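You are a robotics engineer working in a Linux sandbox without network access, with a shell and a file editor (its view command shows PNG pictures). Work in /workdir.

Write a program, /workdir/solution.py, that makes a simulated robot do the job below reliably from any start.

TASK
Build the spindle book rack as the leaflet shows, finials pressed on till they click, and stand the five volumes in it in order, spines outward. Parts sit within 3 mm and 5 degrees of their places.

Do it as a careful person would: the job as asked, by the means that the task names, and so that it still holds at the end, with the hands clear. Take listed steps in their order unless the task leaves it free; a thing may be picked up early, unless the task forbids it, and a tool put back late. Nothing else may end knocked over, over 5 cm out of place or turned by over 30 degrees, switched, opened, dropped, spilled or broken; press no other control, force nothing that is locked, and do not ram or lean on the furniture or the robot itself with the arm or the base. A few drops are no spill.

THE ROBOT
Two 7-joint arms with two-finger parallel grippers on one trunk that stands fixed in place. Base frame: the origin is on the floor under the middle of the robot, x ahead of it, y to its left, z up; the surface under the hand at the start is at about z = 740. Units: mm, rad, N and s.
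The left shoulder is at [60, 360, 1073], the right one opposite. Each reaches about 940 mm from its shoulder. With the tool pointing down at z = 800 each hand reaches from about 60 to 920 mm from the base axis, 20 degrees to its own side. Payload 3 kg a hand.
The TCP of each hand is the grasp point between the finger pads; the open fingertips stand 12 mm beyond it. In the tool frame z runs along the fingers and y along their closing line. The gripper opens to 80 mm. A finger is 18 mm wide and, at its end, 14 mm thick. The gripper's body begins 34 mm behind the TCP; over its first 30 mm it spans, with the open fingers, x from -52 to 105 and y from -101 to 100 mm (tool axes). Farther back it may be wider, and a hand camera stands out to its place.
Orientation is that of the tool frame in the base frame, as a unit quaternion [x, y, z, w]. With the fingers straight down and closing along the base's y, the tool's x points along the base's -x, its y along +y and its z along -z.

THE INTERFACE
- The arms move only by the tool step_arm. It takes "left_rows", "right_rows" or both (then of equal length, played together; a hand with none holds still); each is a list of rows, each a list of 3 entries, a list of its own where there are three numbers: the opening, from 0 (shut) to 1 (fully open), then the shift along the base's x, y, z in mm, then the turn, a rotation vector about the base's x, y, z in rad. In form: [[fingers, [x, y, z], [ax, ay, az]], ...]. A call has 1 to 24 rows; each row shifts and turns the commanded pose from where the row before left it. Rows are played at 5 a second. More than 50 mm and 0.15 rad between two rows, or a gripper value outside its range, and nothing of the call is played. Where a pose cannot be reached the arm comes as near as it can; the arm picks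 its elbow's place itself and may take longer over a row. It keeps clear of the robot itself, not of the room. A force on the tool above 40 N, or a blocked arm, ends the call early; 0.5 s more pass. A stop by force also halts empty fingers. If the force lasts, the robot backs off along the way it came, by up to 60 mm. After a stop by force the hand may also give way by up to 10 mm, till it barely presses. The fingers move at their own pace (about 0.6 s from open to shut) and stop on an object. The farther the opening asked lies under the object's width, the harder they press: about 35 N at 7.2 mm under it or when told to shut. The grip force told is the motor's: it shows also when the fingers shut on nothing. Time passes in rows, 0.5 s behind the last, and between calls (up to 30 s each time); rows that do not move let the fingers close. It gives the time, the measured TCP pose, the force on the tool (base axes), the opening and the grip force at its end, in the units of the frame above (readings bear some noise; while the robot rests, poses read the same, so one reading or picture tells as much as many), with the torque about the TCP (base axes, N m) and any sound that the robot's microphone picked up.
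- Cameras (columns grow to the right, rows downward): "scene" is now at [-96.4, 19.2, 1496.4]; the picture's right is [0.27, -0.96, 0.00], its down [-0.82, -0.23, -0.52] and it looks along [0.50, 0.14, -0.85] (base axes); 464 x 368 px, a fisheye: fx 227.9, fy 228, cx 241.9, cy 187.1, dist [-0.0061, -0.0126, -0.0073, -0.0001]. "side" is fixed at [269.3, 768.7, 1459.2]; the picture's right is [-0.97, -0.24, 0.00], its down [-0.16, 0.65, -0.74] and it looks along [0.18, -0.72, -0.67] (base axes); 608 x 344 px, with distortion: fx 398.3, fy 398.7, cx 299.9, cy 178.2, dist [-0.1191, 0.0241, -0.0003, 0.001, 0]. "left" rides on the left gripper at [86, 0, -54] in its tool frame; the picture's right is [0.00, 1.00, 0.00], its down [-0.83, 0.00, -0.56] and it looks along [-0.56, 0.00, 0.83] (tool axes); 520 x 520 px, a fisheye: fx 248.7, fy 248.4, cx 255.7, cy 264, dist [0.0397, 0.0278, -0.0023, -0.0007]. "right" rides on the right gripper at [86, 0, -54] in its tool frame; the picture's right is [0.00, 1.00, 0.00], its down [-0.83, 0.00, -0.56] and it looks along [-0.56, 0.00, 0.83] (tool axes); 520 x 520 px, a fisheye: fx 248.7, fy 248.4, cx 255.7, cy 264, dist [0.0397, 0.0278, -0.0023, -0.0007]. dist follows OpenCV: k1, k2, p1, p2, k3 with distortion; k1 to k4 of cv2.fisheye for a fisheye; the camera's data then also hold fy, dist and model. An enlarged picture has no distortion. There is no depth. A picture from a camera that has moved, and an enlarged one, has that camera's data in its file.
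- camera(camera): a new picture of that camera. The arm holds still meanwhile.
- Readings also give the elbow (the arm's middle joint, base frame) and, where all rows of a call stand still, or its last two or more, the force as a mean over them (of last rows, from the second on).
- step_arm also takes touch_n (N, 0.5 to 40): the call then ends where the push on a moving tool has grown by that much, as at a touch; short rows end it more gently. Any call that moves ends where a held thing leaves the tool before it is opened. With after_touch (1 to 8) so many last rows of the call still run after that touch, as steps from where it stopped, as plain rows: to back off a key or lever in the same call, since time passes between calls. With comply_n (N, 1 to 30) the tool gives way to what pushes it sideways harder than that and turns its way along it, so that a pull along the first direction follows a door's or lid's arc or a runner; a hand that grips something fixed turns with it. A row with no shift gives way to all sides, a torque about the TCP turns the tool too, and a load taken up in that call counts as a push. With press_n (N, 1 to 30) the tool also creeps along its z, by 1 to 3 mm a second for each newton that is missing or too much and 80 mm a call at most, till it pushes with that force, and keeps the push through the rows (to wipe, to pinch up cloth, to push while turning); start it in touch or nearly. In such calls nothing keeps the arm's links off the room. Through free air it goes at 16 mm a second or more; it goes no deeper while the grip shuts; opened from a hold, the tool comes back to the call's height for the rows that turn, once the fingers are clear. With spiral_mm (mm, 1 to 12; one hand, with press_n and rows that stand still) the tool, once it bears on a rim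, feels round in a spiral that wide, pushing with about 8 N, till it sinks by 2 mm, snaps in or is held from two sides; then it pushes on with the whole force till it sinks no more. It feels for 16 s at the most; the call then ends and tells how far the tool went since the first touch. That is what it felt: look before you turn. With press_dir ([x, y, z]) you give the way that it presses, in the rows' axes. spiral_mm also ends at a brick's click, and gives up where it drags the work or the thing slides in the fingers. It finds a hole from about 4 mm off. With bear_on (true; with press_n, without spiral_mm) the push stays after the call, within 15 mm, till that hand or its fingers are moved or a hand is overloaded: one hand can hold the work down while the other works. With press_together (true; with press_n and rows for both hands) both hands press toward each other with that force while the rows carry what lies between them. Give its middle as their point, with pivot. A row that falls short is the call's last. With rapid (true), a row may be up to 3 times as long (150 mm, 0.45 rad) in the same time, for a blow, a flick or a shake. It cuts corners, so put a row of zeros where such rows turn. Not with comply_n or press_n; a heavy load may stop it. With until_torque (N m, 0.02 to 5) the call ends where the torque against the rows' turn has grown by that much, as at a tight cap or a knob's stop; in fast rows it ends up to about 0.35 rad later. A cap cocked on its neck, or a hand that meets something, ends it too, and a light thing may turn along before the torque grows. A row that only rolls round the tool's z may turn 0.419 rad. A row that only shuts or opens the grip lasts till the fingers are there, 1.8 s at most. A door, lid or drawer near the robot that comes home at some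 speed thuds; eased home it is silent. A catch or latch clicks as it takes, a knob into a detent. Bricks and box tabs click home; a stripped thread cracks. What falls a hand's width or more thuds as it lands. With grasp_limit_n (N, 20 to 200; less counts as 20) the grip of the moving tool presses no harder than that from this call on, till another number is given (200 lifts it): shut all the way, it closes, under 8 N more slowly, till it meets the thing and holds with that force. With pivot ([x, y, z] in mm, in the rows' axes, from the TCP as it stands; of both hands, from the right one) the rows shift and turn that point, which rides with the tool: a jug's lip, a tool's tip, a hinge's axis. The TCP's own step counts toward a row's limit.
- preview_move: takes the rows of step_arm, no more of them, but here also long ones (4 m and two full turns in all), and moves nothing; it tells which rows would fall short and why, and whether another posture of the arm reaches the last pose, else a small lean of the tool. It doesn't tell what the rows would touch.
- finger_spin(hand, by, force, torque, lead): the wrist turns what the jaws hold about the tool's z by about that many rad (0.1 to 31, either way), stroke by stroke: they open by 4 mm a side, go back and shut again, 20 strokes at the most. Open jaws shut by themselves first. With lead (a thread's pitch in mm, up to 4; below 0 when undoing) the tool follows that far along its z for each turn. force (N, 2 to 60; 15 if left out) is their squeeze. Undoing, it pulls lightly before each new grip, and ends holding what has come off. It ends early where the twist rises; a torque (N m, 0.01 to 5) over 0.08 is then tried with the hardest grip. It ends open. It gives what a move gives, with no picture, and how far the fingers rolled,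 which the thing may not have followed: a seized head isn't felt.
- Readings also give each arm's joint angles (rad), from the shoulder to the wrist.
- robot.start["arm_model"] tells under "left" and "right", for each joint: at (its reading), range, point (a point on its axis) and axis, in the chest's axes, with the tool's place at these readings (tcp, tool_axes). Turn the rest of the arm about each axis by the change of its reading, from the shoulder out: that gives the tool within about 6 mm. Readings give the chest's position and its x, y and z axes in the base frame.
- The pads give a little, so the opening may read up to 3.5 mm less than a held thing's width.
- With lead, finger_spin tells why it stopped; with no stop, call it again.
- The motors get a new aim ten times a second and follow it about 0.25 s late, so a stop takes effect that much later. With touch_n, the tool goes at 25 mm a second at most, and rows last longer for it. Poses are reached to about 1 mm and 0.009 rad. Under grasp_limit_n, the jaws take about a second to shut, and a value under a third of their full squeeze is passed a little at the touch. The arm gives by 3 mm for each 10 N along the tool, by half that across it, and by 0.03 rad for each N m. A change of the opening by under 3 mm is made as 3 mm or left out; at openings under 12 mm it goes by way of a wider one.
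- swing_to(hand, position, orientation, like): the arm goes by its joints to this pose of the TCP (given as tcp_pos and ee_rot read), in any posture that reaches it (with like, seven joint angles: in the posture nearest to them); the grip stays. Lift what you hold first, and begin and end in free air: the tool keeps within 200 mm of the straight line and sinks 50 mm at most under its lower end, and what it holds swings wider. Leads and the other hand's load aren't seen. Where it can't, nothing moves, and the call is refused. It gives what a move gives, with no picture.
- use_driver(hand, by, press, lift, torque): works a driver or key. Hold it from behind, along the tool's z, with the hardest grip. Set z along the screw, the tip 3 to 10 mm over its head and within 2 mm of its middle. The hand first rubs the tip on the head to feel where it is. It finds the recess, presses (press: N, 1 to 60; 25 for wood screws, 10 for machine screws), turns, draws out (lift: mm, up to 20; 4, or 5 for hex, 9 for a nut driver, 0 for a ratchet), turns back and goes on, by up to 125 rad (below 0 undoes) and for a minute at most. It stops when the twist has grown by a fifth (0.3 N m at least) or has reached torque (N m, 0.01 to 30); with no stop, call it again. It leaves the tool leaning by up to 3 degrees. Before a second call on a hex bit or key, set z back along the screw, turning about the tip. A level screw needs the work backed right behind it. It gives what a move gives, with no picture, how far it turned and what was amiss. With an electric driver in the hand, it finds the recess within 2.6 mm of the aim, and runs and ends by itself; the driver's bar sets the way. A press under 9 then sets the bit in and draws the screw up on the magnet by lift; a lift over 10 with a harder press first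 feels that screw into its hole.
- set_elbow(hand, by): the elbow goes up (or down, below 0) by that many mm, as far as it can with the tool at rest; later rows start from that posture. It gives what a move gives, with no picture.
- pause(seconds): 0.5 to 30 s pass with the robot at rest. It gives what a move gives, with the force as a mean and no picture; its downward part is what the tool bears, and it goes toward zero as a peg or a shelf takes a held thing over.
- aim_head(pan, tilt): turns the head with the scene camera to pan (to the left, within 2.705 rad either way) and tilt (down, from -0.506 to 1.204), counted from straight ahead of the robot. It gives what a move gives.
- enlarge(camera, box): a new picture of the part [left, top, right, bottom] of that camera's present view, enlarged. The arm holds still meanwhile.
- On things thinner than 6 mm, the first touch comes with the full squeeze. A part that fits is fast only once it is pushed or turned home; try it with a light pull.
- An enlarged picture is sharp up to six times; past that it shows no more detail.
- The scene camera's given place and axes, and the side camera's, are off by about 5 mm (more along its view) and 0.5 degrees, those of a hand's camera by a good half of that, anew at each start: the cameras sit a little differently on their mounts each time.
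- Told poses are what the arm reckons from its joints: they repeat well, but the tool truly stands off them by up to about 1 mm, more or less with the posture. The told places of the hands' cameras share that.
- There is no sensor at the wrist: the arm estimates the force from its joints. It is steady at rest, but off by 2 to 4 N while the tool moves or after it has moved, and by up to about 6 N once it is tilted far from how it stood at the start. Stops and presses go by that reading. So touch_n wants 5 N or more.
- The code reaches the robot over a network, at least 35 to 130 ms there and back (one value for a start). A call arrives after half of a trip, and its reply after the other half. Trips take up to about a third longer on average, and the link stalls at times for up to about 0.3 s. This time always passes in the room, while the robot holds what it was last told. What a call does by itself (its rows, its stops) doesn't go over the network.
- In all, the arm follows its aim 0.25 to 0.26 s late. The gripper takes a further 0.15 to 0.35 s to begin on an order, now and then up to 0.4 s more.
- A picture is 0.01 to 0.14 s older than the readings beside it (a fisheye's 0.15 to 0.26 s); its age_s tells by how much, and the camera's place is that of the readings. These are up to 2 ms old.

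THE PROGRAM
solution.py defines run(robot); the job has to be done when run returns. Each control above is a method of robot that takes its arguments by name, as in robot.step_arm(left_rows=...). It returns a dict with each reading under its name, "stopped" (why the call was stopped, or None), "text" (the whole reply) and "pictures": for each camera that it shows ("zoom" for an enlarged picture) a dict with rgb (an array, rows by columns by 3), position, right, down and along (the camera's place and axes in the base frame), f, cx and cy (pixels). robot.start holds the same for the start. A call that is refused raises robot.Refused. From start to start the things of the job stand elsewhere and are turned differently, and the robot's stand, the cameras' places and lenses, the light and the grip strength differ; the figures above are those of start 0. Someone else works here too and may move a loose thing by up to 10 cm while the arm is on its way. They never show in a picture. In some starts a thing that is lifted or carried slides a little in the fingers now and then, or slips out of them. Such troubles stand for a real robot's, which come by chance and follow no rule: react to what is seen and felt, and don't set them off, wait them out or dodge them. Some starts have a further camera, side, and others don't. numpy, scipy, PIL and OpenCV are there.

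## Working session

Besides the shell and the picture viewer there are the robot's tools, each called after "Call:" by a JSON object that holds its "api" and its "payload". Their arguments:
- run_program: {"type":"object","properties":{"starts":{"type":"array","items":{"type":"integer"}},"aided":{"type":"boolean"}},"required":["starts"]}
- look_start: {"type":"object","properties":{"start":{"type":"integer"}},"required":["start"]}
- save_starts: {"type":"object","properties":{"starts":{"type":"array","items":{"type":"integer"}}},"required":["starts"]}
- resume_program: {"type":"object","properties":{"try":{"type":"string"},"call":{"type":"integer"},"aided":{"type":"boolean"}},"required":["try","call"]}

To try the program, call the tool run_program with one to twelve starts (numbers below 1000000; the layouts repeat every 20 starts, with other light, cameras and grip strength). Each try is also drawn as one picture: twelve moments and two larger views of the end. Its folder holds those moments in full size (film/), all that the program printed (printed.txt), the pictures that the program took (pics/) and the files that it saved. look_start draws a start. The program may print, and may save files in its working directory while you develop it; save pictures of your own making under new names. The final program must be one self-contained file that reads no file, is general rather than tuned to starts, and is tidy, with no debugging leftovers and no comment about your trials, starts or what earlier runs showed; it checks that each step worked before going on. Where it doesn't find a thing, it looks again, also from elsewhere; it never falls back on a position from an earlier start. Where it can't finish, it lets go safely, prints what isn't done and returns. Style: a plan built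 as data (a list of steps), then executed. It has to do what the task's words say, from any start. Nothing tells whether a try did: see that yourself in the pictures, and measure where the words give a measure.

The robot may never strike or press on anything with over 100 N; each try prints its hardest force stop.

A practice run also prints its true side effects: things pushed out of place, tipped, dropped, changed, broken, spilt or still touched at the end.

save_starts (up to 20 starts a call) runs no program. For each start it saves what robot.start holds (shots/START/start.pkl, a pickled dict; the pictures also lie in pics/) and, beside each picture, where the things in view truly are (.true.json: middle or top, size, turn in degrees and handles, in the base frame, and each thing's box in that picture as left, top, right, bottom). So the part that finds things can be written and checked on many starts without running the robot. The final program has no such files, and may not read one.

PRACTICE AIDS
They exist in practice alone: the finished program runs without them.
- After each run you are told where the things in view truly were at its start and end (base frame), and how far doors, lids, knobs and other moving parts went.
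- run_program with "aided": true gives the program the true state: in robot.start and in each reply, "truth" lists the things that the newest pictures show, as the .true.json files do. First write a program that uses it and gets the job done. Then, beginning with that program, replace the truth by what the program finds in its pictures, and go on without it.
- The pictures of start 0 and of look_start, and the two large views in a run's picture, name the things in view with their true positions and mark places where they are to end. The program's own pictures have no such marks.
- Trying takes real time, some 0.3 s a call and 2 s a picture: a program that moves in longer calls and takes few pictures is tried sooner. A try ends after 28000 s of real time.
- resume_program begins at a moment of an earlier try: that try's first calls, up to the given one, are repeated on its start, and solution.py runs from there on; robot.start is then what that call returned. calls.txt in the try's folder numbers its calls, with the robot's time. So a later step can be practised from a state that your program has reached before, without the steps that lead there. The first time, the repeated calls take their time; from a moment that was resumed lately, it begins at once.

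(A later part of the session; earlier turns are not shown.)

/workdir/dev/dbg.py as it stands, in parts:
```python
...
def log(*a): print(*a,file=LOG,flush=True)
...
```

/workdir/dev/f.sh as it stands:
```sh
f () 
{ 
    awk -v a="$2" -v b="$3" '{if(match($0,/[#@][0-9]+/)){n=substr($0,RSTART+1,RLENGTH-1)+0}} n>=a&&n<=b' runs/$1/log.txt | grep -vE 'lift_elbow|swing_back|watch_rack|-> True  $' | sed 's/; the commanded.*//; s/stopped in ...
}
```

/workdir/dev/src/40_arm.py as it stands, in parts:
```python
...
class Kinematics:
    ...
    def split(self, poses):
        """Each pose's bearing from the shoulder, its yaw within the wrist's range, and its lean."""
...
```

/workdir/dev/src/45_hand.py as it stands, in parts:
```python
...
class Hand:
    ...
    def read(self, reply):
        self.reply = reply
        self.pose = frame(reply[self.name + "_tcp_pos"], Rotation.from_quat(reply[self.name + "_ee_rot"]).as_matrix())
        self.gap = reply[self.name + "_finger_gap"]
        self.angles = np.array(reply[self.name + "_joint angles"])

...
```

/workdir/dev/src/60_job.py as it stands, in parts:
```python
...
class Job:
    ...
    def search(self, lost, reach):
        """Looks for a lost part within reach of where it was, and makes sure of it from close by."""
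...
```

```bash
cd /workdir && . dev/f.sh; sed -n '/^#253 install divider 1/,/^#380 dig_out/p' runs/078_start400/log.txt | cut -c1-150 | grep -v "lift_elbow\|swing_back"; grep -n "divider" runs/078_start400/log.txt | grep "install\|grasp\|!!\|search\|detour\|relocate" | cut -c1-170 | tail -42
```

```text
#253 install divider 1
 #253 grasp divider(477.3,-158.1,746.0|89.8) Way[left c4.6 [477.0, -158.0, 811.0] yaw-0 lean[0.0, 0.0] rel0.0]
  resting @264 s0.89 d[-0.1, -0.9, 0.1] r[0.0, 0.0, 0.0]
  -> None gap11.6 
 #268 bring left divider 1
  #272 watch_rack left
   load @274 s0.55 d[0.1, 0.0, -0.2] r[-0.0, 0.0, 0.0] T[2.1, 0.3, 0.2] y-0 t0
   re_rack @274 s0.90 d[0.2, 0.7, -0.3] r[0.0, 0.0, 0.0] T[0.5, 0.6, 1.0] y-0 t0
   -> True  
  -> Way[left c2.8 [489.0, 183.0, 823.0] yaw0 lean[0.0, -0.0] rel1]  
 #274 aim left divider 1 Way[left c2.8 [489.0, 183.0, 823.0] yaw0 lean[0.0, -0.0] rel1]
  load @279 s0.60 d[-0.0, 0.0, 0.5] r[-0.0, -0.0, 0.0] T[1.3, 0.4, 0.0] y-0 t0
  re_rack @279 s0.91 d[-0.6, -0.0, -0.3] r[0.0, 0.0, -0.0] T[0.5, -0.0, 1.0] y-0 t0
  load @282 s0.62 d[0.1, 0.0, 0.1] r[-0.0, -0.0, 0.0] T[1.4, 0.5, -0.5] y0 t0
  re_rack @282 s0.90 d[-0.3, 0.0, -0.5] r[0.0, 0.0, -0.1] T[0.6, -0.3, 1.2] y-0 t0
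 #282 insert left Way[left c2.8 [489.0, 183.0, 823.0] yaw0 lean[0.0, -0.0] rel1]
   #284 step_arm {'touch_n': 14} STOP stopped in row 5 (left hand): the force on the tool changed by as much as was asked; the commanded pose now lies
   #286 step_arm {'touch_n': 14} STOP stopped in row 7 (left hand): the force on the tool changed by as much as was asked; the commanded pose now lies
   #288 step_arm {'touch_n': 14} STOP stopped in row 7 (left hand): the force on the tool changed by as much as was asked; the commanded pose now lies
   #290 step_arm {'touch_n': 14} STOP stopped in row 7 (left hand): the force on the tool changed by as much as was asked; the commanded pose now lies
  -> True F[-1.3, -2.0, 2.1] gap11.6 
 #292 inspect left divider 1
  re_rack @294 s0.76 d[0.2, -0.0, -0.4] r[0.0, 0.0, 0.1] T[0.4, -0.1, 1.2] y-0 t0
  inspect @294 s0.56 d[-0.0, 0.5, 1.3] r[0.0, -0.4, 0.2] T[3.8, 0.1, 8.4] y-0 t11
  -> (-0.0,0.5,1.3|0.2)  
#294 install divider 2
 #294 grasp divider(477.1,-206.1,746.0|89.8) Way[left c4.7 [477.0, -206.0, 811.0] yaw-0 lean[0.0, 0.0] rel0.0]
  resting @300 s0.88 d[-0.1, 0.8, 0.6] r[0.0, 0.0, 0.0]
  -> None gap11.6 
 #304 bring left divider 2
  #307 watch_rack left
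   load @309 s0.53 d[0.1, -0.0, -1.6] r[-0.0, 0.0, 0.0] T[0.1, 0.5, 1.0] y-0 t0
   re_rack @309 s0.81 d[0.8, -0.1, -0.2] r[0.0, 0.0, 0.0] T[0.6, 0.7, 1.0] y-0 t0
   -> True  
  -> Way[left c2.8 [490.0, 145.0, 827.0] yaw0 lean[0.0, -0.0] rel5]  
 #309 aim left divider 2 Way[left c2.8 [490.0, 145.0, 827.0] yaw0 lean[0.0, -0.0] rel5]
  load @314 s0.61 d[-0.1, -0.0, 0.4] r[0.0, 0.0, 0.0] T[-0.2, -0.0, 0.3] y-0 t0
  re_rack @314 s0.65 d[-0.5, -0.0, -0.1] r[0.0, 0.0, -0.0] T[0.6, 0.2, 0.8] y-0 t0
  load @317 s0.63 d[0.0, -0.0, -0.0] r[0.0, -0.0, 0.0] T[0.3, -0.1, 0.6] y-0 t0
  re_rack @317 s0.71 d[-0.1, -0.1, -0.1] r[0.0, 0.0, 0.0] T[0.7, 0.1, 0.9] y-0 t0
 #317 insert left Way[left c2.8 [490.0, 145.0, 827.0] yaw0 lean[0.0, -0.0] rel5]
  -> True F[3.5, -0.1, -0.2] gap11.6 
 #321 inspect left divider 2
  re_rack @323 s0.71 d[-0.1, -0.3, -0.2] r[0.0, 0.0, -0.0] T[1.1, 0.0, 1.0] y-0 t0
  inspect @323 s0.68 d[-0.4, 0.1, -0.4] r[-0.0, 0.3, -0.1] T[1.2, 0.5, 0.2] y-0 t0
  -> (-0.4,0.1,-0.4|-0.1)  
#323 install divider 3
 #323 grasp divider(477.0,-254.1,746.0|89.8) Way[left c4.8 [477.0, -254.0, 811.0] yaw-0 lean[0.0, 0.0] rel0.0]
  resting @329 s0.78 d[-0.4, -0.3, 0.1] r[0.0, 0.0, 0.1]
  -> None gap11.6 
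 #333 bring left divider 3
  #336 watch_rack left
   load @338 s0.54 d[0.2, -0.0, -0.6] r[-0.0, 0.0, 0.0] T[1.2, -0.2, 1.0] y-0 t0
   re_rack @338 s0.74 d[0.5, 0.4, -0.3] r[0.0, 0.0, 0.0] T[0.6, 0.5, 1.1] y-0 t0
   -> True  
  -> Way[left c2.7 [490.0, 105.0, 828.0] yaw0 lean[0.0, -0.0] rel5]  
 #338 aim left divider 3 Way[left c2.7 [490.0, 105.0, 828.0] yaw0 lean[0.0, -0.0] rel5]
  load @343 s0.68 d[-0.1, 0.0, 0.5] r[-0.0, -0.0, 0.0] T[0.9, 0.6, -0.6] y-0 t1
  re_rack @343 s0.75 d[-0.4, 0.3, -0.3] r[0.0, 0.0, -0.1] T[0.2, 0.1, 1.0] y-0 t0
  load @346 s0.73 d[-0.1, 0.0, -0.0] r[-0.0, 0.0, 0.0] T[1.2, 0.2, 0.4] y-0 t0
  re_rack @346 s0.75 d[-0.2, -0.0, -0.6] r[0.0, 0.0, -0.0] T[0.3, -0.1, 1.3] y-0 t0
 #346 insert left Way[left c2.7 [490.0, 105.0, 828.0] yaw0 lean[0.0, -0.0] rel5]
   #348 step_arm {'touch_n': 14} STOP stopped in row 6 (left hand): the force on the tool changed by as much as was asked; the commanded pose now lies
   #351 OFF left d[-0.5, 0.2, 5.4] r[0.1, 0.6, 0.1] q [0.36, 0.3, 0.16, 2.39, -0.09, 0.46, 0.6] plan [0.54, 0.28, -0.0, 2.4, -0.0, 0.46, 0.54] time_s:
  -> True F[-5.7, 0.9, 10.8] gap11.6 
   #354 OFF left d[-1.0, 0.2, 4.1] r[0.1, 0.5, -0.0] q [0.36, 0.21, 0.17, 2.4, -0.07, 0.52, 0.59] plan [0.54, 0.2, -0.0, 2.41, -0.02, 0.52, 0.55] time
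 #354 inspect left divider 3
  re_rack @356 s0.67 d[0.3, -0.4, -0.2] r[0.0, 0.0, 0.1] T[0.7, 0.2, 1.0] y-0 t0
  inspect @356 s0.71 d[-0.4, 3.3, 9.2] r[-0.1, 0.3, 0.2] T[2.6, -0.2, 8.2] y-0 t11
  -> (-0.4,3.3,9.2|0.2)  
 #356 press divider 3
  #360 watch_rack left
   re_rack @362 s0.65 d[0.1, -0.5, -0.3] r[0.0, 0.0, 0.1] T[1.2, 0.3, 1.1] y-0 t0
   -> True  
  #362 inspect left divider 3
   re_rack @364 s0.62 d[-0.4, 0.2, -0.3] r[0.0, 0.0, 0.1] T[1.0, -0.1, 1.0] y-0 t0
   inspect @364 s0.52 d[-0.4, 4.9, 9.2] r[5.7, -0.2, -1.1] T[2.9, -0.5, 8.3] y-0 t11
   -> (-0.4,4.9,9.2|-1.1)  
   #366 step_arm {'touch_n': 12} STOP stopped in row 8 (left hand): the force on the tool changed by as much as was asked; the commanded pose now lies
  #367 inspect left divider 3
   re_rack @369 s0.61 d[-0.0, 0.7, -0.5] r[0.0, 0.0, -0.0] T[0.4, -0.1, 1.2] y-0 t0
   inspect @369 s0.56 d[-0.4, 5.9, 8.9] r[7.0, 0.1, -0.8] T[2.2, -0.5, 8.5] y-0 t11
   -> (-0.4,5.9,8.9|-0.8)  
  -> (11.29,(-0.4,5.9,8.9|-0.8))  
 !! the divider 3 does not sit right
#369 recover 0
 #378 watch_rack right
  re_rack @380 s0.76 d[0.2, -1.0, -0.4] r[0.0, 0.0, -0.3] T[1.4, 0.1, 1.1] y-0 t0
  -> True  
#380 dig_out divider(496.7,106.0,766.4|-90.4)
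39:#186 install divider 1
40: #186 grasp divider(477.5,-110.1,746.0|89.8) Way[left c4.5 [477.0, -110.0, 811.0] yaw-0 lean[0.0, 0.0] rel0.0]
47:  !! the divider slipped out of the jaws
48: !! the divider slipped out of the jaws
56: #215 search divider(477.1,-109.4,895.1|-90.2) 110
62:#253 install divider 1
63: #253 grasp divider(477.3,-158.1,746.0|89.8) Way[left c4.6 [477.0, -158.0, 811.0] yaw-0 lean[0.0, 0.0] rel0.0]
89:#294 install divider 2
90: #294 grasp divider(477.1,-206.1,746.0|89.8) Way[left c4.7 [477.0, -206.0, 811.0] yaw-0 lean[0.0, 0.0] rel0.0]
110:#323 install divider 3
111: #323 grasp divider(477.0,-254.1,746.0|89.8) Way[left c4.8 [477.0, -254.0, 811.0] yaw-0 lean[0.0, 0.0] rel0.0]
148: !! the divider 3 does not sit right
154:#380 install divider 3
155: #380 grasp divider(496.7,106.0,766.4|-90.4) Way[left c5.1 [489.0, 106.0, 831.0] yaw-0 lean[0.0, -7.0] rel0.0]
199: !! the divider 3 does not sit right
205:#453 install divider 3
206: #453 grasp divider(494.0,106.9,765.3|-90.3) Way[left c5.6 [486.0, 106.0, 830.0] yaw-0 lean[1.0, -7.0] rel0.0]
230:#491 install divider 4
231: #491 detour divider(494.7,-105.6,766.8|90.9) divider 4
269:#575 install divider 4
270: #575 detour divider(494.7,-105.6,766.8|90.9) divider 4
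297: !! the divider cannot be got at
304:#613 install divider 4
305: #613 detour divider(494.7,-105.6,766.8|90.9) divider 4
307: #613 relocate divider(494.7,-105.6,766.8|90.9) Way[right c20.8 [470.0, -68.0, 770.0] yaw7 lean[-17.0, 2.0] rel0.0] Way[right c11.2 [513.0, -480.0, 760.0] yaw-30 lean
308:  #613 grasp divider(494.7,-105.6,766.8|90.9) Way[right c20.8 [470.0, -68.0, 770.0] yaw7 lean[-17.0, 2.0] rel0.0]
316: #639 detour divider(511.8,-522.7,744.7|60.1) divider 4
318: #639 relocate divider(511.8,-522.7,744.7|60.1) Way[right c1.2 [531.0, -490.0, 755.0] yaw-30 lean[-0.0, 48.0] rel0.0] Way[right c2.9 [509.0, -465.0, 785.0] yaw150 lea
319:  #639 grasp divider(511.8,-522.7,744.7|60.1) Way[right c1.2 [531.0, -490.0, 755.0] yaw-30 lean[-0.0, 48.0] rel0.0]
325: #662 grasp divider(518.1,-427.0,784.4|150.6) Way[right c6.7 [486.0, -485.0, 784.0] yaw-119 lean[-0.0, 75.0] rel0.0]
330:  !! the divider slipped out of the jaws
331: !! the divider slipped out of the jaws
338: #687 search divider(498.2,-387.5,939.8|155.3) 190
347:#730 install divider 4
348: #730 grasp divider(445.5,-534.5,740.0|154.0) Way[right c5.5 [446.0, -534.0, 805.0] yaw64 lean[0.0, 0.0] rel0.0]
```

```bash
cd /workdir && cat > tmp/divs.py <<'EOF'
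import glob,re,sys,numpy as np
for run in sys.argv[1:]:
    rows=[];stops=0;n=0;bad=[]
    for f in sorted(glob.glob(f'/workdir/runs/{run}*/log.txt')):
        L=open(f).read().split('\n');cur=None
        for i,l in enumerate(L):
            if re.search(r'#\d+ aim \w+ divider',l):cur=[None,None]
            if cur is not None:
                m=re.search(r'T\[(.*?)\]',l)
                if m and 'load' in l:cur[0]=np.array(eval(m[1]))
                if m and 're_rack' in l:cur[1]=np.array(eval(m[1]))
                if ' insert ' in l:
                    n+=1;st='STOP' in L[i+1] or 'OFF' in L[i+1];stops+=st
                    if cur[0] is not None and cur[1] is not None:
                        rows.append(cur[0]-cur[1])
                        if st:bad.append((f[-11:-8],(cur[0]-cur[1]).round(1).tolist()[:2]))
                    cur=None
    r=np.array(rows);print(run,n,'stops',stops,'mean',r.mean(0).round(2),'sd',r.std(0).round(2),'max',np.abs(r).max(0),bad)
EOF
dev/py tmp/divs.py 061 062 067 070 072 078; grep -c "divider . does not sit right" runs/0[5-7]*/log.txt | grep -v ":0"; sed -n 1,122p dev/src/32_fit.py
```

```text
061 48 stops 11 mean [ 0.02  0.02 -0.91] sd [0.76 0.37 0.58] max [3.4 0.8 2. ] [('328', [1.9, -0.2]), ('328', [0.4, -0.3]), ('328', [0.6, -0.6]), ('329', [-0.1, 0.0]), ('329', [3.4, 0.1]), ('330', [1.1, -0.2]), ('331', [0.4, 0.3]), ('332', [0.5, 0.5]), ('332', [0.3, 0.1]), ('335', [0.4, -0.3]), ('339', [0.1, 0.8])]
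062 45 stops 12 mean [ 0.06  0.03 -0.94] sd [0.74 0.45 0.74] max [2.5 0.9 2.7] [('340', [-0.3, -0.1]), ('341', [1.0, 0.9]), ('343', [-0.8, -0.1]), ('344', [1.2, -0.1]), ('345', [2.5, 0.3]), ('345', [-0.3, 0.2]), ('346', [1.0, 0.0]), ('348', [-1.4, 0.3]), ('349', [-0.1, -0.9]), ('349', [0.5, 0.1]), ('350', [0.9, -0.1]), ('351', [1.2, -0.1])]
067 44 stops 10 mean [ 0.2  -0.02 -0.97] sd [0.74 0.49 0.98] max [2.1 1.3 3.5] [('361', [0.6, 0.1]), ('364', [2.1, 1.3]), ('365', [0.5, 0.7]), ('365', [0.0, 0.6]), ('368', [2.1, -0.9]), ('369', [1.1, -0.3]), ('371', [1.1, -0.4]), ('371', [0.5, 0.4]), ('371', [0.6, 0.3]), ('371', [1.0, 0.1])]
070 47 stops 2 mean [ 0.12  0.1  -0.96] sd [0.64 0.35 0.54] max [2.  1.  3.4] [('374', [2.0, 0.2]), ('376', [1.1, -0.4])]
072 48 stops 8 mean [ 0.11 -0.01 -0.81] sd [0.79 0.44 0.87] max [1.6 1.  2.9] [('389', [1.5, -0.6]), ('389', [1.6, -0.3]), ('390', [1.1, -0.4]), ('390', [1.3, -0.2]), ('390', [1.0, -0.3]), ('391', [0.1, -0.6]), ('393', [1.2, 0.2]), ('394', [1.0, 0.1])]
078 54 stops 11 mean [-0.09  0.19 -1.1 ] sd [1.   0.4  0.81] max [4.2 1.2 4.5] [('397', [0.9, 0.0]), ('398', [2.2, -0.7]), ('400', [0.8, 0.8]), ('400', [0.9, 0.3]), ('400', [0.4, -0.2]), ('400', [-1.8, -0.4]), ('402', [2.4, 0.5]), ('402', [-0.5, 0.5]), ('402', [0.7, 0.4]), ('402', [-1.4, 1.2]), ('404', [1.4, 0.6])]
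runs/050_start259/log.txt:8
runs/078_start400/log.txt:2
runs/078_start402/log.txt:1
def edge_steps(view, spots, normals, contrasts, reach, keep=6):
    """The strongest steps in colour across each edge: how far out they lie (pixels) and their weights."""
    half = int(np.clip(reach.max(), 6, 70))
    offsets = np.arange(-half - 2, half + 3)
    line = spots[:, None] + offsets[:, None] * normals[:, None]
    along = normals[:, None, ::-1] * (1, -1)
    colours = np.mean([view.sample(line + aside * along) for aside in (-2, 0, 2)], 0)
    steps = colours[:, :-2] - colours[:, 2:]
    size = length(steps * (1, 2, 2))
    known = contrasts.any(1)[:, None]
    score = np.where(known, np.maximum(np.einsum("nki,ni->nk", steps, contrasts), 0) + 0.25 * size, 0.6 * size)
    before, peak, after = score[:, :-2], score[:, 1:-1], score[:, 2:]
    places = offsets[2:-2] + np.clip(0.5 * (before - after) / np.minimum(before - 2 * peak + after, -1e-6), -0.5, 0.5)
    weights = peak ** 2 / (peak ** 2 + 0.09 ** 2) * (0.6 + 0.4 * np.minimum(peak / 0.4, 1))
    weights *= (peak >= before) & (peak > after) & (np.abs(places) < reach[:, None])
    order = np.argsort(-weights, 1)[:, :keep]
    return np.take_along_axis(places, order, 1), np.take_along_axis(weights, order, 1)


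def gather(staging, guess, spread):
    """For every edge that shows: how the unknowns move it, the steps found near it, and how big a mm is there."""
    sightings = staging(guess * spread)
    nudged = [staging((guess + 0.01 * e) * spread) for e in np.eye(len(spread))]
    found = []
    for k, (view, shape, pose, screens) in enumerate(sightings):
        edges = shape.outline(where(inverse(pose)))
        local = moved(edges, pose)
        points = apply(view.pose, local[:, 0])
        shown = view.covers(points) & ~screens.hide(points, view.eye)
        shown &= length(np.cross(local[:, 1], unit(local[:, 0]))) > 0.25
        if shown.sum() >= 4:
            edges, local = edges[shown], local[shown]
            spots = pixels(view.lens, local[:, 0])
            normals = unit(pixels(view.lens, local[:, 0] + 0.1 * local[:, 1]) - spots)[:, ::-1] * (1, -1)
            outward = pixels(view.lens, local[:, 0] + 0.1 * local[:, 2]) - spots
            normals *= np.where((normals * outward).sum(1) < 0, -1, 1)[:, None]
            slopes = np.stack([((pixels(view.lens, apply(other[k][2], edges[:, 0])) - spots) * normals).sum(1) * 100
                               for other in nudged], 1)
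            found.append((view, spots, normals, edges[:, 5], slopes, view.lens["f"] / length(local[:, 0])))
    return found


def adjust(staging, spread):
    """The unknowns that best lay the staged shapes' edges on the pictures, and the share of the edges that are then
    met. staging(unknowns) lists (view, shape, its pose in the camera's frame, what may hide it);
    spread tells how far each unknown is likely to lie from 0."""
    guess, support = np.zeros(len(spread)), 0.0
    for width, tries in ((1.0, 700), (0.25, 60)):
        found = gather(staging, guess, spread)
        if not found:
            break
        steps = [edge_steps(view, spots, normals, contrasts, 2.6 * width * length(slopes) + 4)
                 for view, spots, normals, contrasts, slopes, _ in found]
        places, weights = (np.concatenate(part).astype(np.float32) for part in zip(*steps))
        contrasts, slopes, scales = (np.concatenate([f[k] for f in found]) for k in (3, 4, 5))
        fine = np.maximum(0.7, 0.3 * scales)
        trust = min(0.5, 40 * len(found) / len(places))

        def meet(changes, blur):
            misses = places - (changes @ slopes.T).astype(np.float32)[..., None]
            return misses, weights * np.exp(-0.5 * (misses / blur[:, None].astype(np.float32)) ** 2)

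        def merit(changes, blur):
            met = meet(changes, blur)[1].max(-1)
            return trust * np.log(met + 0.15).sum(1) - 0.5 * ((guess + changes) ** 2).sum(1)

        changes = np.random.default_rng(0).normal(0, width, (tries, len(spread))) * (np.arange(tries) > 0)[:, None]
        rough = np.hypot(fine, 0.2 * width * length(slopes))
        changes = changes[np.argsort(-merit(changes, rough))[:8]]
        for share in (1, 1, 0.7, 0.7, 0.45, 0.45, 0.25, 0.25, 0.1, 0.1, 0, 0, 0):
            blur = fine + share * (rough - fine)
            misses, met = meet(changes, blur)
            met = trust * met / (met.sum(-1, keepdims=True) + 0.15) / blur[:, None] ** 2
            system = np.einsum("sn,ni,nj->sij", met.sum(-1), slopes, slopes, optimize=True) + np.eye(len(spread))
            changes += np.linalg.solve(system, ((met * misses).sum(-1) @ slopes - guess - changes)[..., None])[..., 0]
        change = changes[np.argmax(merit(changes, fine))]
        guess = guess + change
        known = contrasts.any(1)
        support = float(meet(change[None], 2 * fine)[1].max(-1)[0, known].sum() / max(known.sum(), 12))
    return guess * spread, support


SEEN, GLIMPSED = 0.55, 0.4  # the support from which on a shape counts as found, and as being where it should be


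@dataclass
class Match:
    """A pose for a shape, and the share of its edges that the pictures bear out."""
    pose: np.ndarray
    support: float


def best(matches):
    return max(matches, key=lambda match: match.support, default=Match(np.eye(4), 0.0))


def ranked(matches):
    return sorted(matches, key=lambda match: -match.support)


def fit(shape, pose, views, spread, screens=Boxes()):
    """Moves a shape onto what the views show. spread holds its doubt: mm along, and degrees about, its own axes."""
    spread = np.r_[spread[:3], np.radians(spread[3:])]
    free = np.eye(6)[spread > 0]
    cameras = [(view, inverse(view.pose) @ pose, view.blinds + screens) for view in views]

    def staging(unknowns):
        change = nudge(unknowns @ free)
        return [(view, shape, seen @ change, hiding) for view, seen, hiding in cameras]

    unknowns, support = adjust(staging, spread[spread > 0])
    return Match(pose @ nudge(unknowns @ free), support)


def refit(shape, pose, views, spread, starts, screens=Boxes()):
    """Fits a shape that is most likely still at this pose, but may have moved: about as far as one of the starts."""
    steady = fit(shape, pose, views, np.minimum(spread, (0.8, 0.8, 0.8, 0.4, 0.4, 0.4)), screens)
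    shifted = max((fit(shape, pose @ start, views, spread, screens) for start in starts),
                  key=lambda match: match.support - (distance(match.pose, pose) + angle(match.pose, pose) / 2) / 200)
    return shifted if shifted.support > steady.support + 0.04 else steady
```

```bash
cd /workdir && sed -n '230,375p' runs/078_start400/log.txt | cut -c1-175 | grep -v "lift_elbow\|swing_back\|re_rack\|watch_rack\|-> True"| head -110; cat dev/src/52_survey.py | sed -n '95,214p'
```

```text
#491 install divider 4
 #491 detour divider(494.7,-105.6,766.8|90.9) divider 4
  -> (NOWAY,NOWAY)  
 #491 tip divider(494.7,-105.6,766.8|90.9)
  -> False  
 #491 make_room
  #491 roomy_pose
   -> (428.2,124.7,739.6|-91.7)  (5s)
  #491 detour short rail(299.9,255.6,739.7|91.0) left rail
   -> (Way[right c3.1 [301.0, 218.0, 754.0] yaw91 lean[0.0, 0.0] rel0.0],Way[right c8.6 [413.0, -419.0, 754.0] yaw150 lean[0.0, 0.0] rel0.0])  
  #491 relocate short rail(299.9,255.6,739.7|91.0) Way[right c3.1 [301.0, 218.0, 754.0] yaw91 lean[0.0, 0.0] rel0.0] Way[right c8.6 [413.0, -419.0, 754.0] yaw150 lean[0.0, 0.0
   #491 grasp short rail(299.9,255.6,739.7|91.0) Way[right c3.1 [301.0, 218.0, 754.0] yaw91 lean[0.0, 0.0] rel0.0]
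    resting @501 s0.93 d[-0.0, 1.4, -0.5] r[0.0, 0.0, -0.1]
    -> None gap17.3 
   #505 set_down Way[right c8.6 [413.0, -419.0, 754.0] yaw150 lean[0.0, 0.0] rel0.0]
    load @512 s0.84 d[0.0, -0.1, -0.3] r[0.0, 0.0, -0.0] T[-0.1, -0.4, 0.9] y-0 t1
    resting @517 s0.91 d[-0.2, -0.9, -0.4] r[0.0, 0.0, -0.6]
  #517 detour finial(343.2,-21.7,749.0|32.0) back left finial
   -> (Way[left c2.0 [360.0, -11.0, 754.0] yaw-148 lean[0.0, -0.0] rel0.0],Way[left c1.9 [353.0, -245.0, 754.0] yaw-120 lean[0.0, -0.0] rel0.0])  
  #517 relocate finial(343.2,-21.7,749.0|32.0) Way[left c2.0 [360.0, -11.0, 754.0] yaw-148 lean[0.0, -0.0] rel0.0] Way[left c1.9 [353.0, -245.0, 754.0] yaw-120 lean[0.0, -0.0]
   #517 grasp finial(343.2,-21.7,749.0|32.0) Way[left c2.0 [360.0, -11.0, 754.0] yaw-148 lean[0.0, -0.0] rel0.0]
    resting @527 s0.03 d[1.0, -14.4, 19.1] r[-115.2, -0.0, 6.0]
    resting @527 s0.10 d[-0.2, 1.1, -3.0] r[1.8, 0.0, -0.1]
    resting @527 s0.04 d[-0.2, -5.4, -4.1] r[-25.3, 0.0, 1.3]
    _finial @527 s0.10 d[-0.2, 1.1, -3.0] r[1.8, 0.0, -0.1]
    !! the finial is not where it was
   !! the finial is not where it was
  !! the finial is not where it was
 !! the finial is not where it was
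#527 recover 0
 #537 search finial(343.2,-21.7,749.0|32.0) 110
  #558 find_fallen (.,.)
   -> M(377.5,68.5,745.2|108.9) s0.74t85 M(371.9,86.4,743.2|-0.2) s0.45t7 M(292.5,24.4,745.6|0.1) s0.44t4  
  search @575 s0.72 d[-2.8, 0.7, -0.1] r[1.6, 3.7, -0.0]
#575 install divider 4
 #575 detour divider(494.7,-105.6,766.8|90.9) divider 4
  -> (NOWAY,NOWAY)  
 #575 tip divider(494.7,-105.6,766.8|90.9)
  -> False  
 #575 make_room
  #575 roomy_pose
   -> (427.5,124.7,739.6|-90.8)  (5s)
  #575 detour finial(376.9,68.0,748.0|119.1) back left finial
   -> (Way[left c5.7 [372.0, 90.0, 754.0] yaw-97 lean[1.0, 20.0] rel0.0],Way[left c6.4 [355.0, -244.0, 756.0] yaw-143 lean[-0.0, 22.0] rel0.0])  
  #575 relocate finial(376.9,68.0,748.0|119.1) Way[left c5.7 [372.0, 90.0, 754.0] yaw-97 lean[1.0, 20.0] rel0.0] Way[left c6.4 [355.0, -244.0, 756.0] yaw-143 lean[-0.0, 22.0] 
   #575 grasp finial(376.9,68.0,748.0|119.1) Way[left c5.7 [372.0, 90.0, 754.0] yaw-97 lean[1.0, 20.0] rel0.0]
    resting @586 s0.76 d[-0.0, 0.0, -0.4] r[-0.6, 0.0, 0.0]
    resting @586 s0.74 d[0.0, 0.9, 0.5] r[4.0, -0.0, -0.2]
    resting @586 s0.49 d[1.4, -4.7, 26.1] r[-135.8, 0.0, 7.1]
    _finial @586 s0.76 d[-0.0, 0.0, -0.4] r[-0.6, 0.0, 0.0]
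    -> None gap18.1 
   #590 set_down Way[left c6.4 [355.0, -244.0, 756.0] yaw-143 lean[-0.0, 22.0] rel0.0]
    load @596 s0.33 d[-0.0, 0.0, -0.0] r[-0.0, -0.0, 0.0]
    resting @601 s0.70 d[0.0, 1.1, 0.4] r[6.2, 0.0, -0.3]
    resting @601 s0.70 d[0.0, 1.1, 0.2] r[1.1, 0.0, -0.1]
    resting @601 s0.42 d[0.1, 0.3, 2.9] r[5.1, 0.0, -0.3]
    _finial @601 s0.70 d[0.0, 1.1, 0.2] r[1.1, 0.0, -0.1]
  #601 draw_rack (427.5,124.7,739.6|-90.8)
   !! there is no room for the fingers behind the base
  !! there is no room for the fingers behind the base
 #601 stir divider(494.7,-105.6,766.8|90.9)
 !! the divider cannot be got at
#601 recover 1
#613 install divider 4
 #613 detour divider(494.7,-105.6,766.8|90.9) divider 4
  -> (Way[right c20.8 [470.0, -68.0, 770.0] yaw7 lean[-17.0, 2.0] rel0.0],Way[right c11.2 [513.0, -480.0, 760.0] yaw-30 lean[-0.0, -0.0] rel0.0])  
 #613 relocate divider(494.7,-105.6,766.8|90.9) Way[right c20.8 [470.0, -68.0, 770.0] yaw7 lean[-17.0, 2.0] rel0.0] Way[right c11.2 [513.0, -480.0, 760.0] yaw-30 lean[-0.0, -0
  #613 grasp divider(494.7,-105.6,766.8|90.9) Way[right c20.8 [470.0, -68.0, 770.0] yaw7 lean[-17.0, 2.0] rel0.0]
   resting @623 s0.90 d[-0.1, 0.8, -0.1] r[0.0, -0.0, 0.0]
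   -> None gap75.3 
  #627 set_down Way[right c11.2 [513.0, -480.0, 760.0] yaw-30 lean[-0.0, -0.0] rel0.0]
   load @634 s0.79 d[0.4, 0.0, 0.1] r[0.0, -0.0, 0.0] T[0.5, -0.0, 1.5] y-25 t89
   resting @639 s0.88 d[1.3, -0.6, 0.6] r[-0.1, 0.0, 0.0]
 #639 detour divider(511.8,-522.7,744.7|60.1) divider 4
  -> (Way[right c1.2 [531.0, -490.0, 755.0] yaw-30 lean[-0.0, 48.0] rel0.0],Way[right c2.9 [509.0, -465.0, 785.0] yaw150 lean[0.0, -42.0] rel0.0])  
 #639 relocate divider(511.8,-522.7,744.7|60.1) Way[right c1.2 [531.0, -490.0, 755.0] yaw-30 lean[-0.0, 48.0] rel0.0] Way[right c2.9 [509.0, -465.0, 785.0] yaw150 lean[0.0, -4
  #639 grasp divider(511.8,-522.7,744.7|60.1) Way[right c1.2 [531.0, -490.0, 755.0] yaw-30 lean[-0.0, 48.0] rel0.0]
   resting @645 s0.91 d[0.7, 0.8, -0.0] r[-0.1, 0.0, 0.0]
   -> None gap75.6 
  #649 set_down Way[right c2.9 [509.0, -465.0, 785.0] yaw150 lean[0.0, -42.0] rel0.0]
   load @657 s0.77 d[0.0, -0.3, 0.2] r[0.0, 0.0, 0.0] T[0.1, -0.4, 0.5] y0 t90
   resting @662 s0.88 d[0.8, 0.6, 0.4] r[0.0, -0.6, 0.0]
 #662 grasp divider(518.1,-427.0,784.4|150.6) Way[right c6.7 [486.0, -485.0, 784.0] yaw-119 lean[-0.0, 75.0] rel0.0]
  resting @669 s0.90 d[-1.0, 0.3, -0.3] r[-0.0, 0.3, -0.0]
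  -> None gap11.6 
 #673 bring right divider 4
   #675 step_arm {} STOP stopped in row 12 (right hand): the held thing left the tool; the commanded pose is now the measured one SOUND None 
  !! the divider slipped out of the jaws
 !! the divider slipped out of the jaws
#675 recover 2
 #687 search divider(498.2,-387.5,939.8|155.3) 190
  #713 find_fallen (.,.)
   -> M(445.5,-537.3,739.4|154.5) s0.55t2 M(430.8,-562.6,789.2|154.6) s0.51t90 M(471.5,-550.3,747.7|153.6) s0.40t25  (8s)
  search @730 s0.52 d[1.0, -3.0, -0.7] r[-0.4, -1.0, -0.5]
#730 install divider 4
 #730 grasp divider(445.5,-534.5,740.0|154.0) Way[right c5.5 [446.0, -534.0, 805.0] yaw64 lean[0.0, 0.0] rel0.0]
  resting @736 s0.70 d[-0.4, 3.6, 0.1] r[0.0, 0.0, -0.1]
  -> None gap11.6 
 #740 bring right divider 4
   load @746 s0.47 d[0.1, -0.0, 2.7] r[0.0, -0.0, 0.0] T[-3.7, -0.7, -2.4] y0 t180
  -> Way[right c3.1 [490.0, 66.0, 828.0] yaw0 lean[-0.0, -0.0] rel5]  
 #746 aim right divider 4 Way[right c3.1 [490.0, 66.0, 828.0] yaw0 lean[-0.0, -0.0] rel5]
  load @751 s0.54 d[0.3, -0.0, 0.5] r[0.0, 0.0, -0.0] T[-3.3, 0.1, -3.3] y-0 t180
  load @754 s0.53 d[0.1, -0.0, -0.1] r[0.0, 0.0, -0.0] T[-3.0, 0.5, -3.7] y-0 t180
 #754 insert right Way[right c3.1 [490.0, 66.0, 828.0] yaw0 lean[-0.0, -0.0] rel5]
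 #758 inspect right divider 4
  inspect @760 s0.66 d[0.9, -0.8, 8.9] r[0.7, -0.0, -1.1] T[0.9, -0.6, 0.3] y-0 t180
  -> (0.9,-0.8,8.9|-1.1)  
 #760 press divider 4
  #770 inspect left divider 4
def match_resting(shape, pose, views, screens):
    """The best fit of a shape that rests about there. A lying finial may point any way."""
    middle = shift(*shape.boxes.at(pose).middle())
    yaws = range(0, 360, 30) if shape is FINIAL and pose[2, 2] < 0.7 else [0]
    rests = [turn(Z, yaw) @ inverse(middle) @ pose for yaw in yaws]
    spread = (3, 3, 0, 0, 0, 10) if shape is FINIAL else (3, 3, 0.5 * views[0].enlarged, 0, 0, 2)
    return best(Match(match.pose @ rest, match.support)
                for rest in rests for match in [fit(shape.at(rest), middle, views, spread, screens)])


def match_short_rail(pose, views, screens):
    """The best fit of a short rail that lies about there, one way round or the other."""
    found = [match_resting(SHORT_RAIL, pose @ turn(Z, yaw), views, screens) for yaw in (0, 180)]
    return max(found, key=lambda match: match.support + 3 * seam(match.pose, views, screens))


def match_finial(pose, views, screens):
    """The best fit of a finial that lies within a finger's width of there."""
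    region = around(shift(*FINIAL.boxes.at(pose).middle()), 14)
    found = scan(FINIAL.at(ON_ITS_SIDE), views, *region, count=2, foot=pose[2, 3] - ON_ITS_SIDE[2, 3], cell=1.5)
    starts = [pose] + [match.pose @ ON_ITS_SIDE for match in found]
    return best(match_resting(FINIAL, start, views, screens) for start in starts)


def match_fallen(shape, pose, views, screens, doubt=1.0):
    """The best fit of a shape that lies about like that, be it level or not."""
    middle = shift(*shape.boxes.middle())
    spread = np.multiply(doubt, (4, 4, 4, 6, 6, 0 if shape.turned else 6))
    found = fit(shape.at(inverse(middle)), pose @ middle, views, spread, screens)
    return Match(found.pose @ inverse(middle), found.support)


def laid(shape, pose):
    """How a shape that leans like that will lie once nothing but the table bears it."""
    middle = shift(*apply(pose, shape.boxes.middle()))
    poses = np.array([middle @ frame(rotation=spin(np.arccos(min(up[2], 1)) * unit(np.cross(up, Z))))
                      @ inverse(middle) @ pose for up in np.r_[pose[:3, :3].T, -pose[:3, :3].T] if up[2] > 0.5])
    heights = shape.boxes.lowest(poses) - TABLE
    return shift(z=-heights.max()) @ poses[heights.argmax()]


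def levelled(shape, pose):
    """The pose of a flat-sided shape, set squarely on the table if it is nearly so."""
    level, middle = laid(shape, pose), shape.boxes.middle()
    near = angle(level, pose) < 6.8 and length(apply(level, middle) - apply(pose, middle)) < 3
    return level if near and not shape.turned else pose


def find_leaning(world, views, thing):
    """Takes note if a thing that stands in a holder was knocked askew there."""
    shape, screens = thing.kind.shape, world.screens(thing)
    steady = fit(shape, thing.pose, views, (1, 1, 1, 0.5, 0.5, 0.5), screens)
    askew = best(fit(shape, thing.pose @ turn(Y, lean), views, (2, 2, 1, 2, 5, 2), screens) for lean in (0, -12, 12))
    if askew.support > max(SEEN, steady.support + 0.08):
        thing.pose = askew.pose


def find_fallen(world, views, kind, region):
    """The likeliest ways in which a part of this kind lies in the region, on whatever there is and however it leans."""
    shape, starts = kind.shape, []
    attitudes = [*itertools.product(kind.leans, kind.rolls)] + [(0, 90)] * (shape is DIVIDER)
    for (lean, roll), level in itertools.product(attitudes, (0, 8, 16, 25, 34, 48, 62, 78, 94)):
        rest = turn(Y, lean) @ turn(X, roll) @ shift(*-shape.boxes.middle())
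        rest = shift(z=-shape.boxes.lowest(rest)) @ rest
        period = 360 if lean or roll else kind.period
        starts += [Match(match.pose @ rest, match.support)
                   for match in scan(shape.at(rest), views, *region, period, 4, TABLE + level)]
    starts = [start for start in ranked(starts)
              if world.holds_up(shape.boxes, start, 8) and not world.knows(kind, start.pose)]
    found = []
    for match in ranked(match_fallen(shape, start.pose, views, world.screens()) for start in starts[:40]):
        new = not world.knows(kind, match.pose) and all(distance(match.pose, other.pose) > 12 for other in found)
        if new and world.holds_up(shape.boxes, match, 5):
            found.append(match)
    return found


def find_loose(world, views, part):
    """Looks for the missing parts of this kind on the free table."""
    kind, found = KINDS[part], []
    period = 360 if kind.shape is FINIAL else 180
    for match in scan(kind.shape.at(kind.rest), views, *WHOLE_TABLE, period, world.missing(part) + 5):
        if match.support > 0.25 and kind.shape.boxes.gaps(match.pose @ kind.rest, world.obstacles())[0] > -6:
            close = match_resting(kind.shape, match.pose @ kind.rest, views, world.screens())
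            found.append(Match(close.pose, (2 * close.support + match.support) / 3))
    for match in ranked(found):
        free = kind.shape.boxes.gaps(match.pose, world.obstacles())[0] > -4
        if free and match.support > SEEN and world.missing(part):
            world.add(part, match.pose)


def find_missing(world, views):
    """Looks for the parts that are not accounted for, in the holders and on the table."""
    for part, kind in KINDS.items():
        for place in world.places.get(part.split()[-1], ()):
            if world.missing(part) and all(distance(thing.pose, place) > 10 for thing in world.things):
                found = match_resting(kind.shape, place, views, world.screens())
                if found.support > SEEN:
                    world.add(part, found.pose)
        if world.missing(part):
            find_loose(world, views, part)


def table_tint(world, views):
    """The table's own redness and yellowness, as it shows before the rack."""
    points = where(world.rack) + [(x, y, 0) for x in range(-220, -90, 12) for y in range(-300, 100, 12)]
    return np.nanmedian(tint(views, points, world.screens()), 0)


def find_spots(world, views, table):
    """A grid of places where the table top goes on for a good way all round."""
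    grid = np.moveaxis(np.mgrid[200:950:15, -700:400:15], 0, -1).astype(float)
    points = np.c_[grid.reshape(-1, 2), np.full(grid[..., 0].size, TABLE)]
    wooden = tint(views, points, world.screens())[:, 1] > table[1] - 0.07
    top = (wooden | (world.obstacles().distances(points).min(1) < 20)).reshape(grid.shape[:2]).astype(np.uint8)
    top = cv2.erode(cv2.morphologyEx(top, cv2.MORPH_CLOSE, np.ones((3, 3))), np.ones((7, 7)), borderValue=0)
    world.spots = grid[::2, ::2][top[::2, ::2] > 0]
    world.brink = np.percentile(grid[top > 0][:, 0], 1) - 52
```

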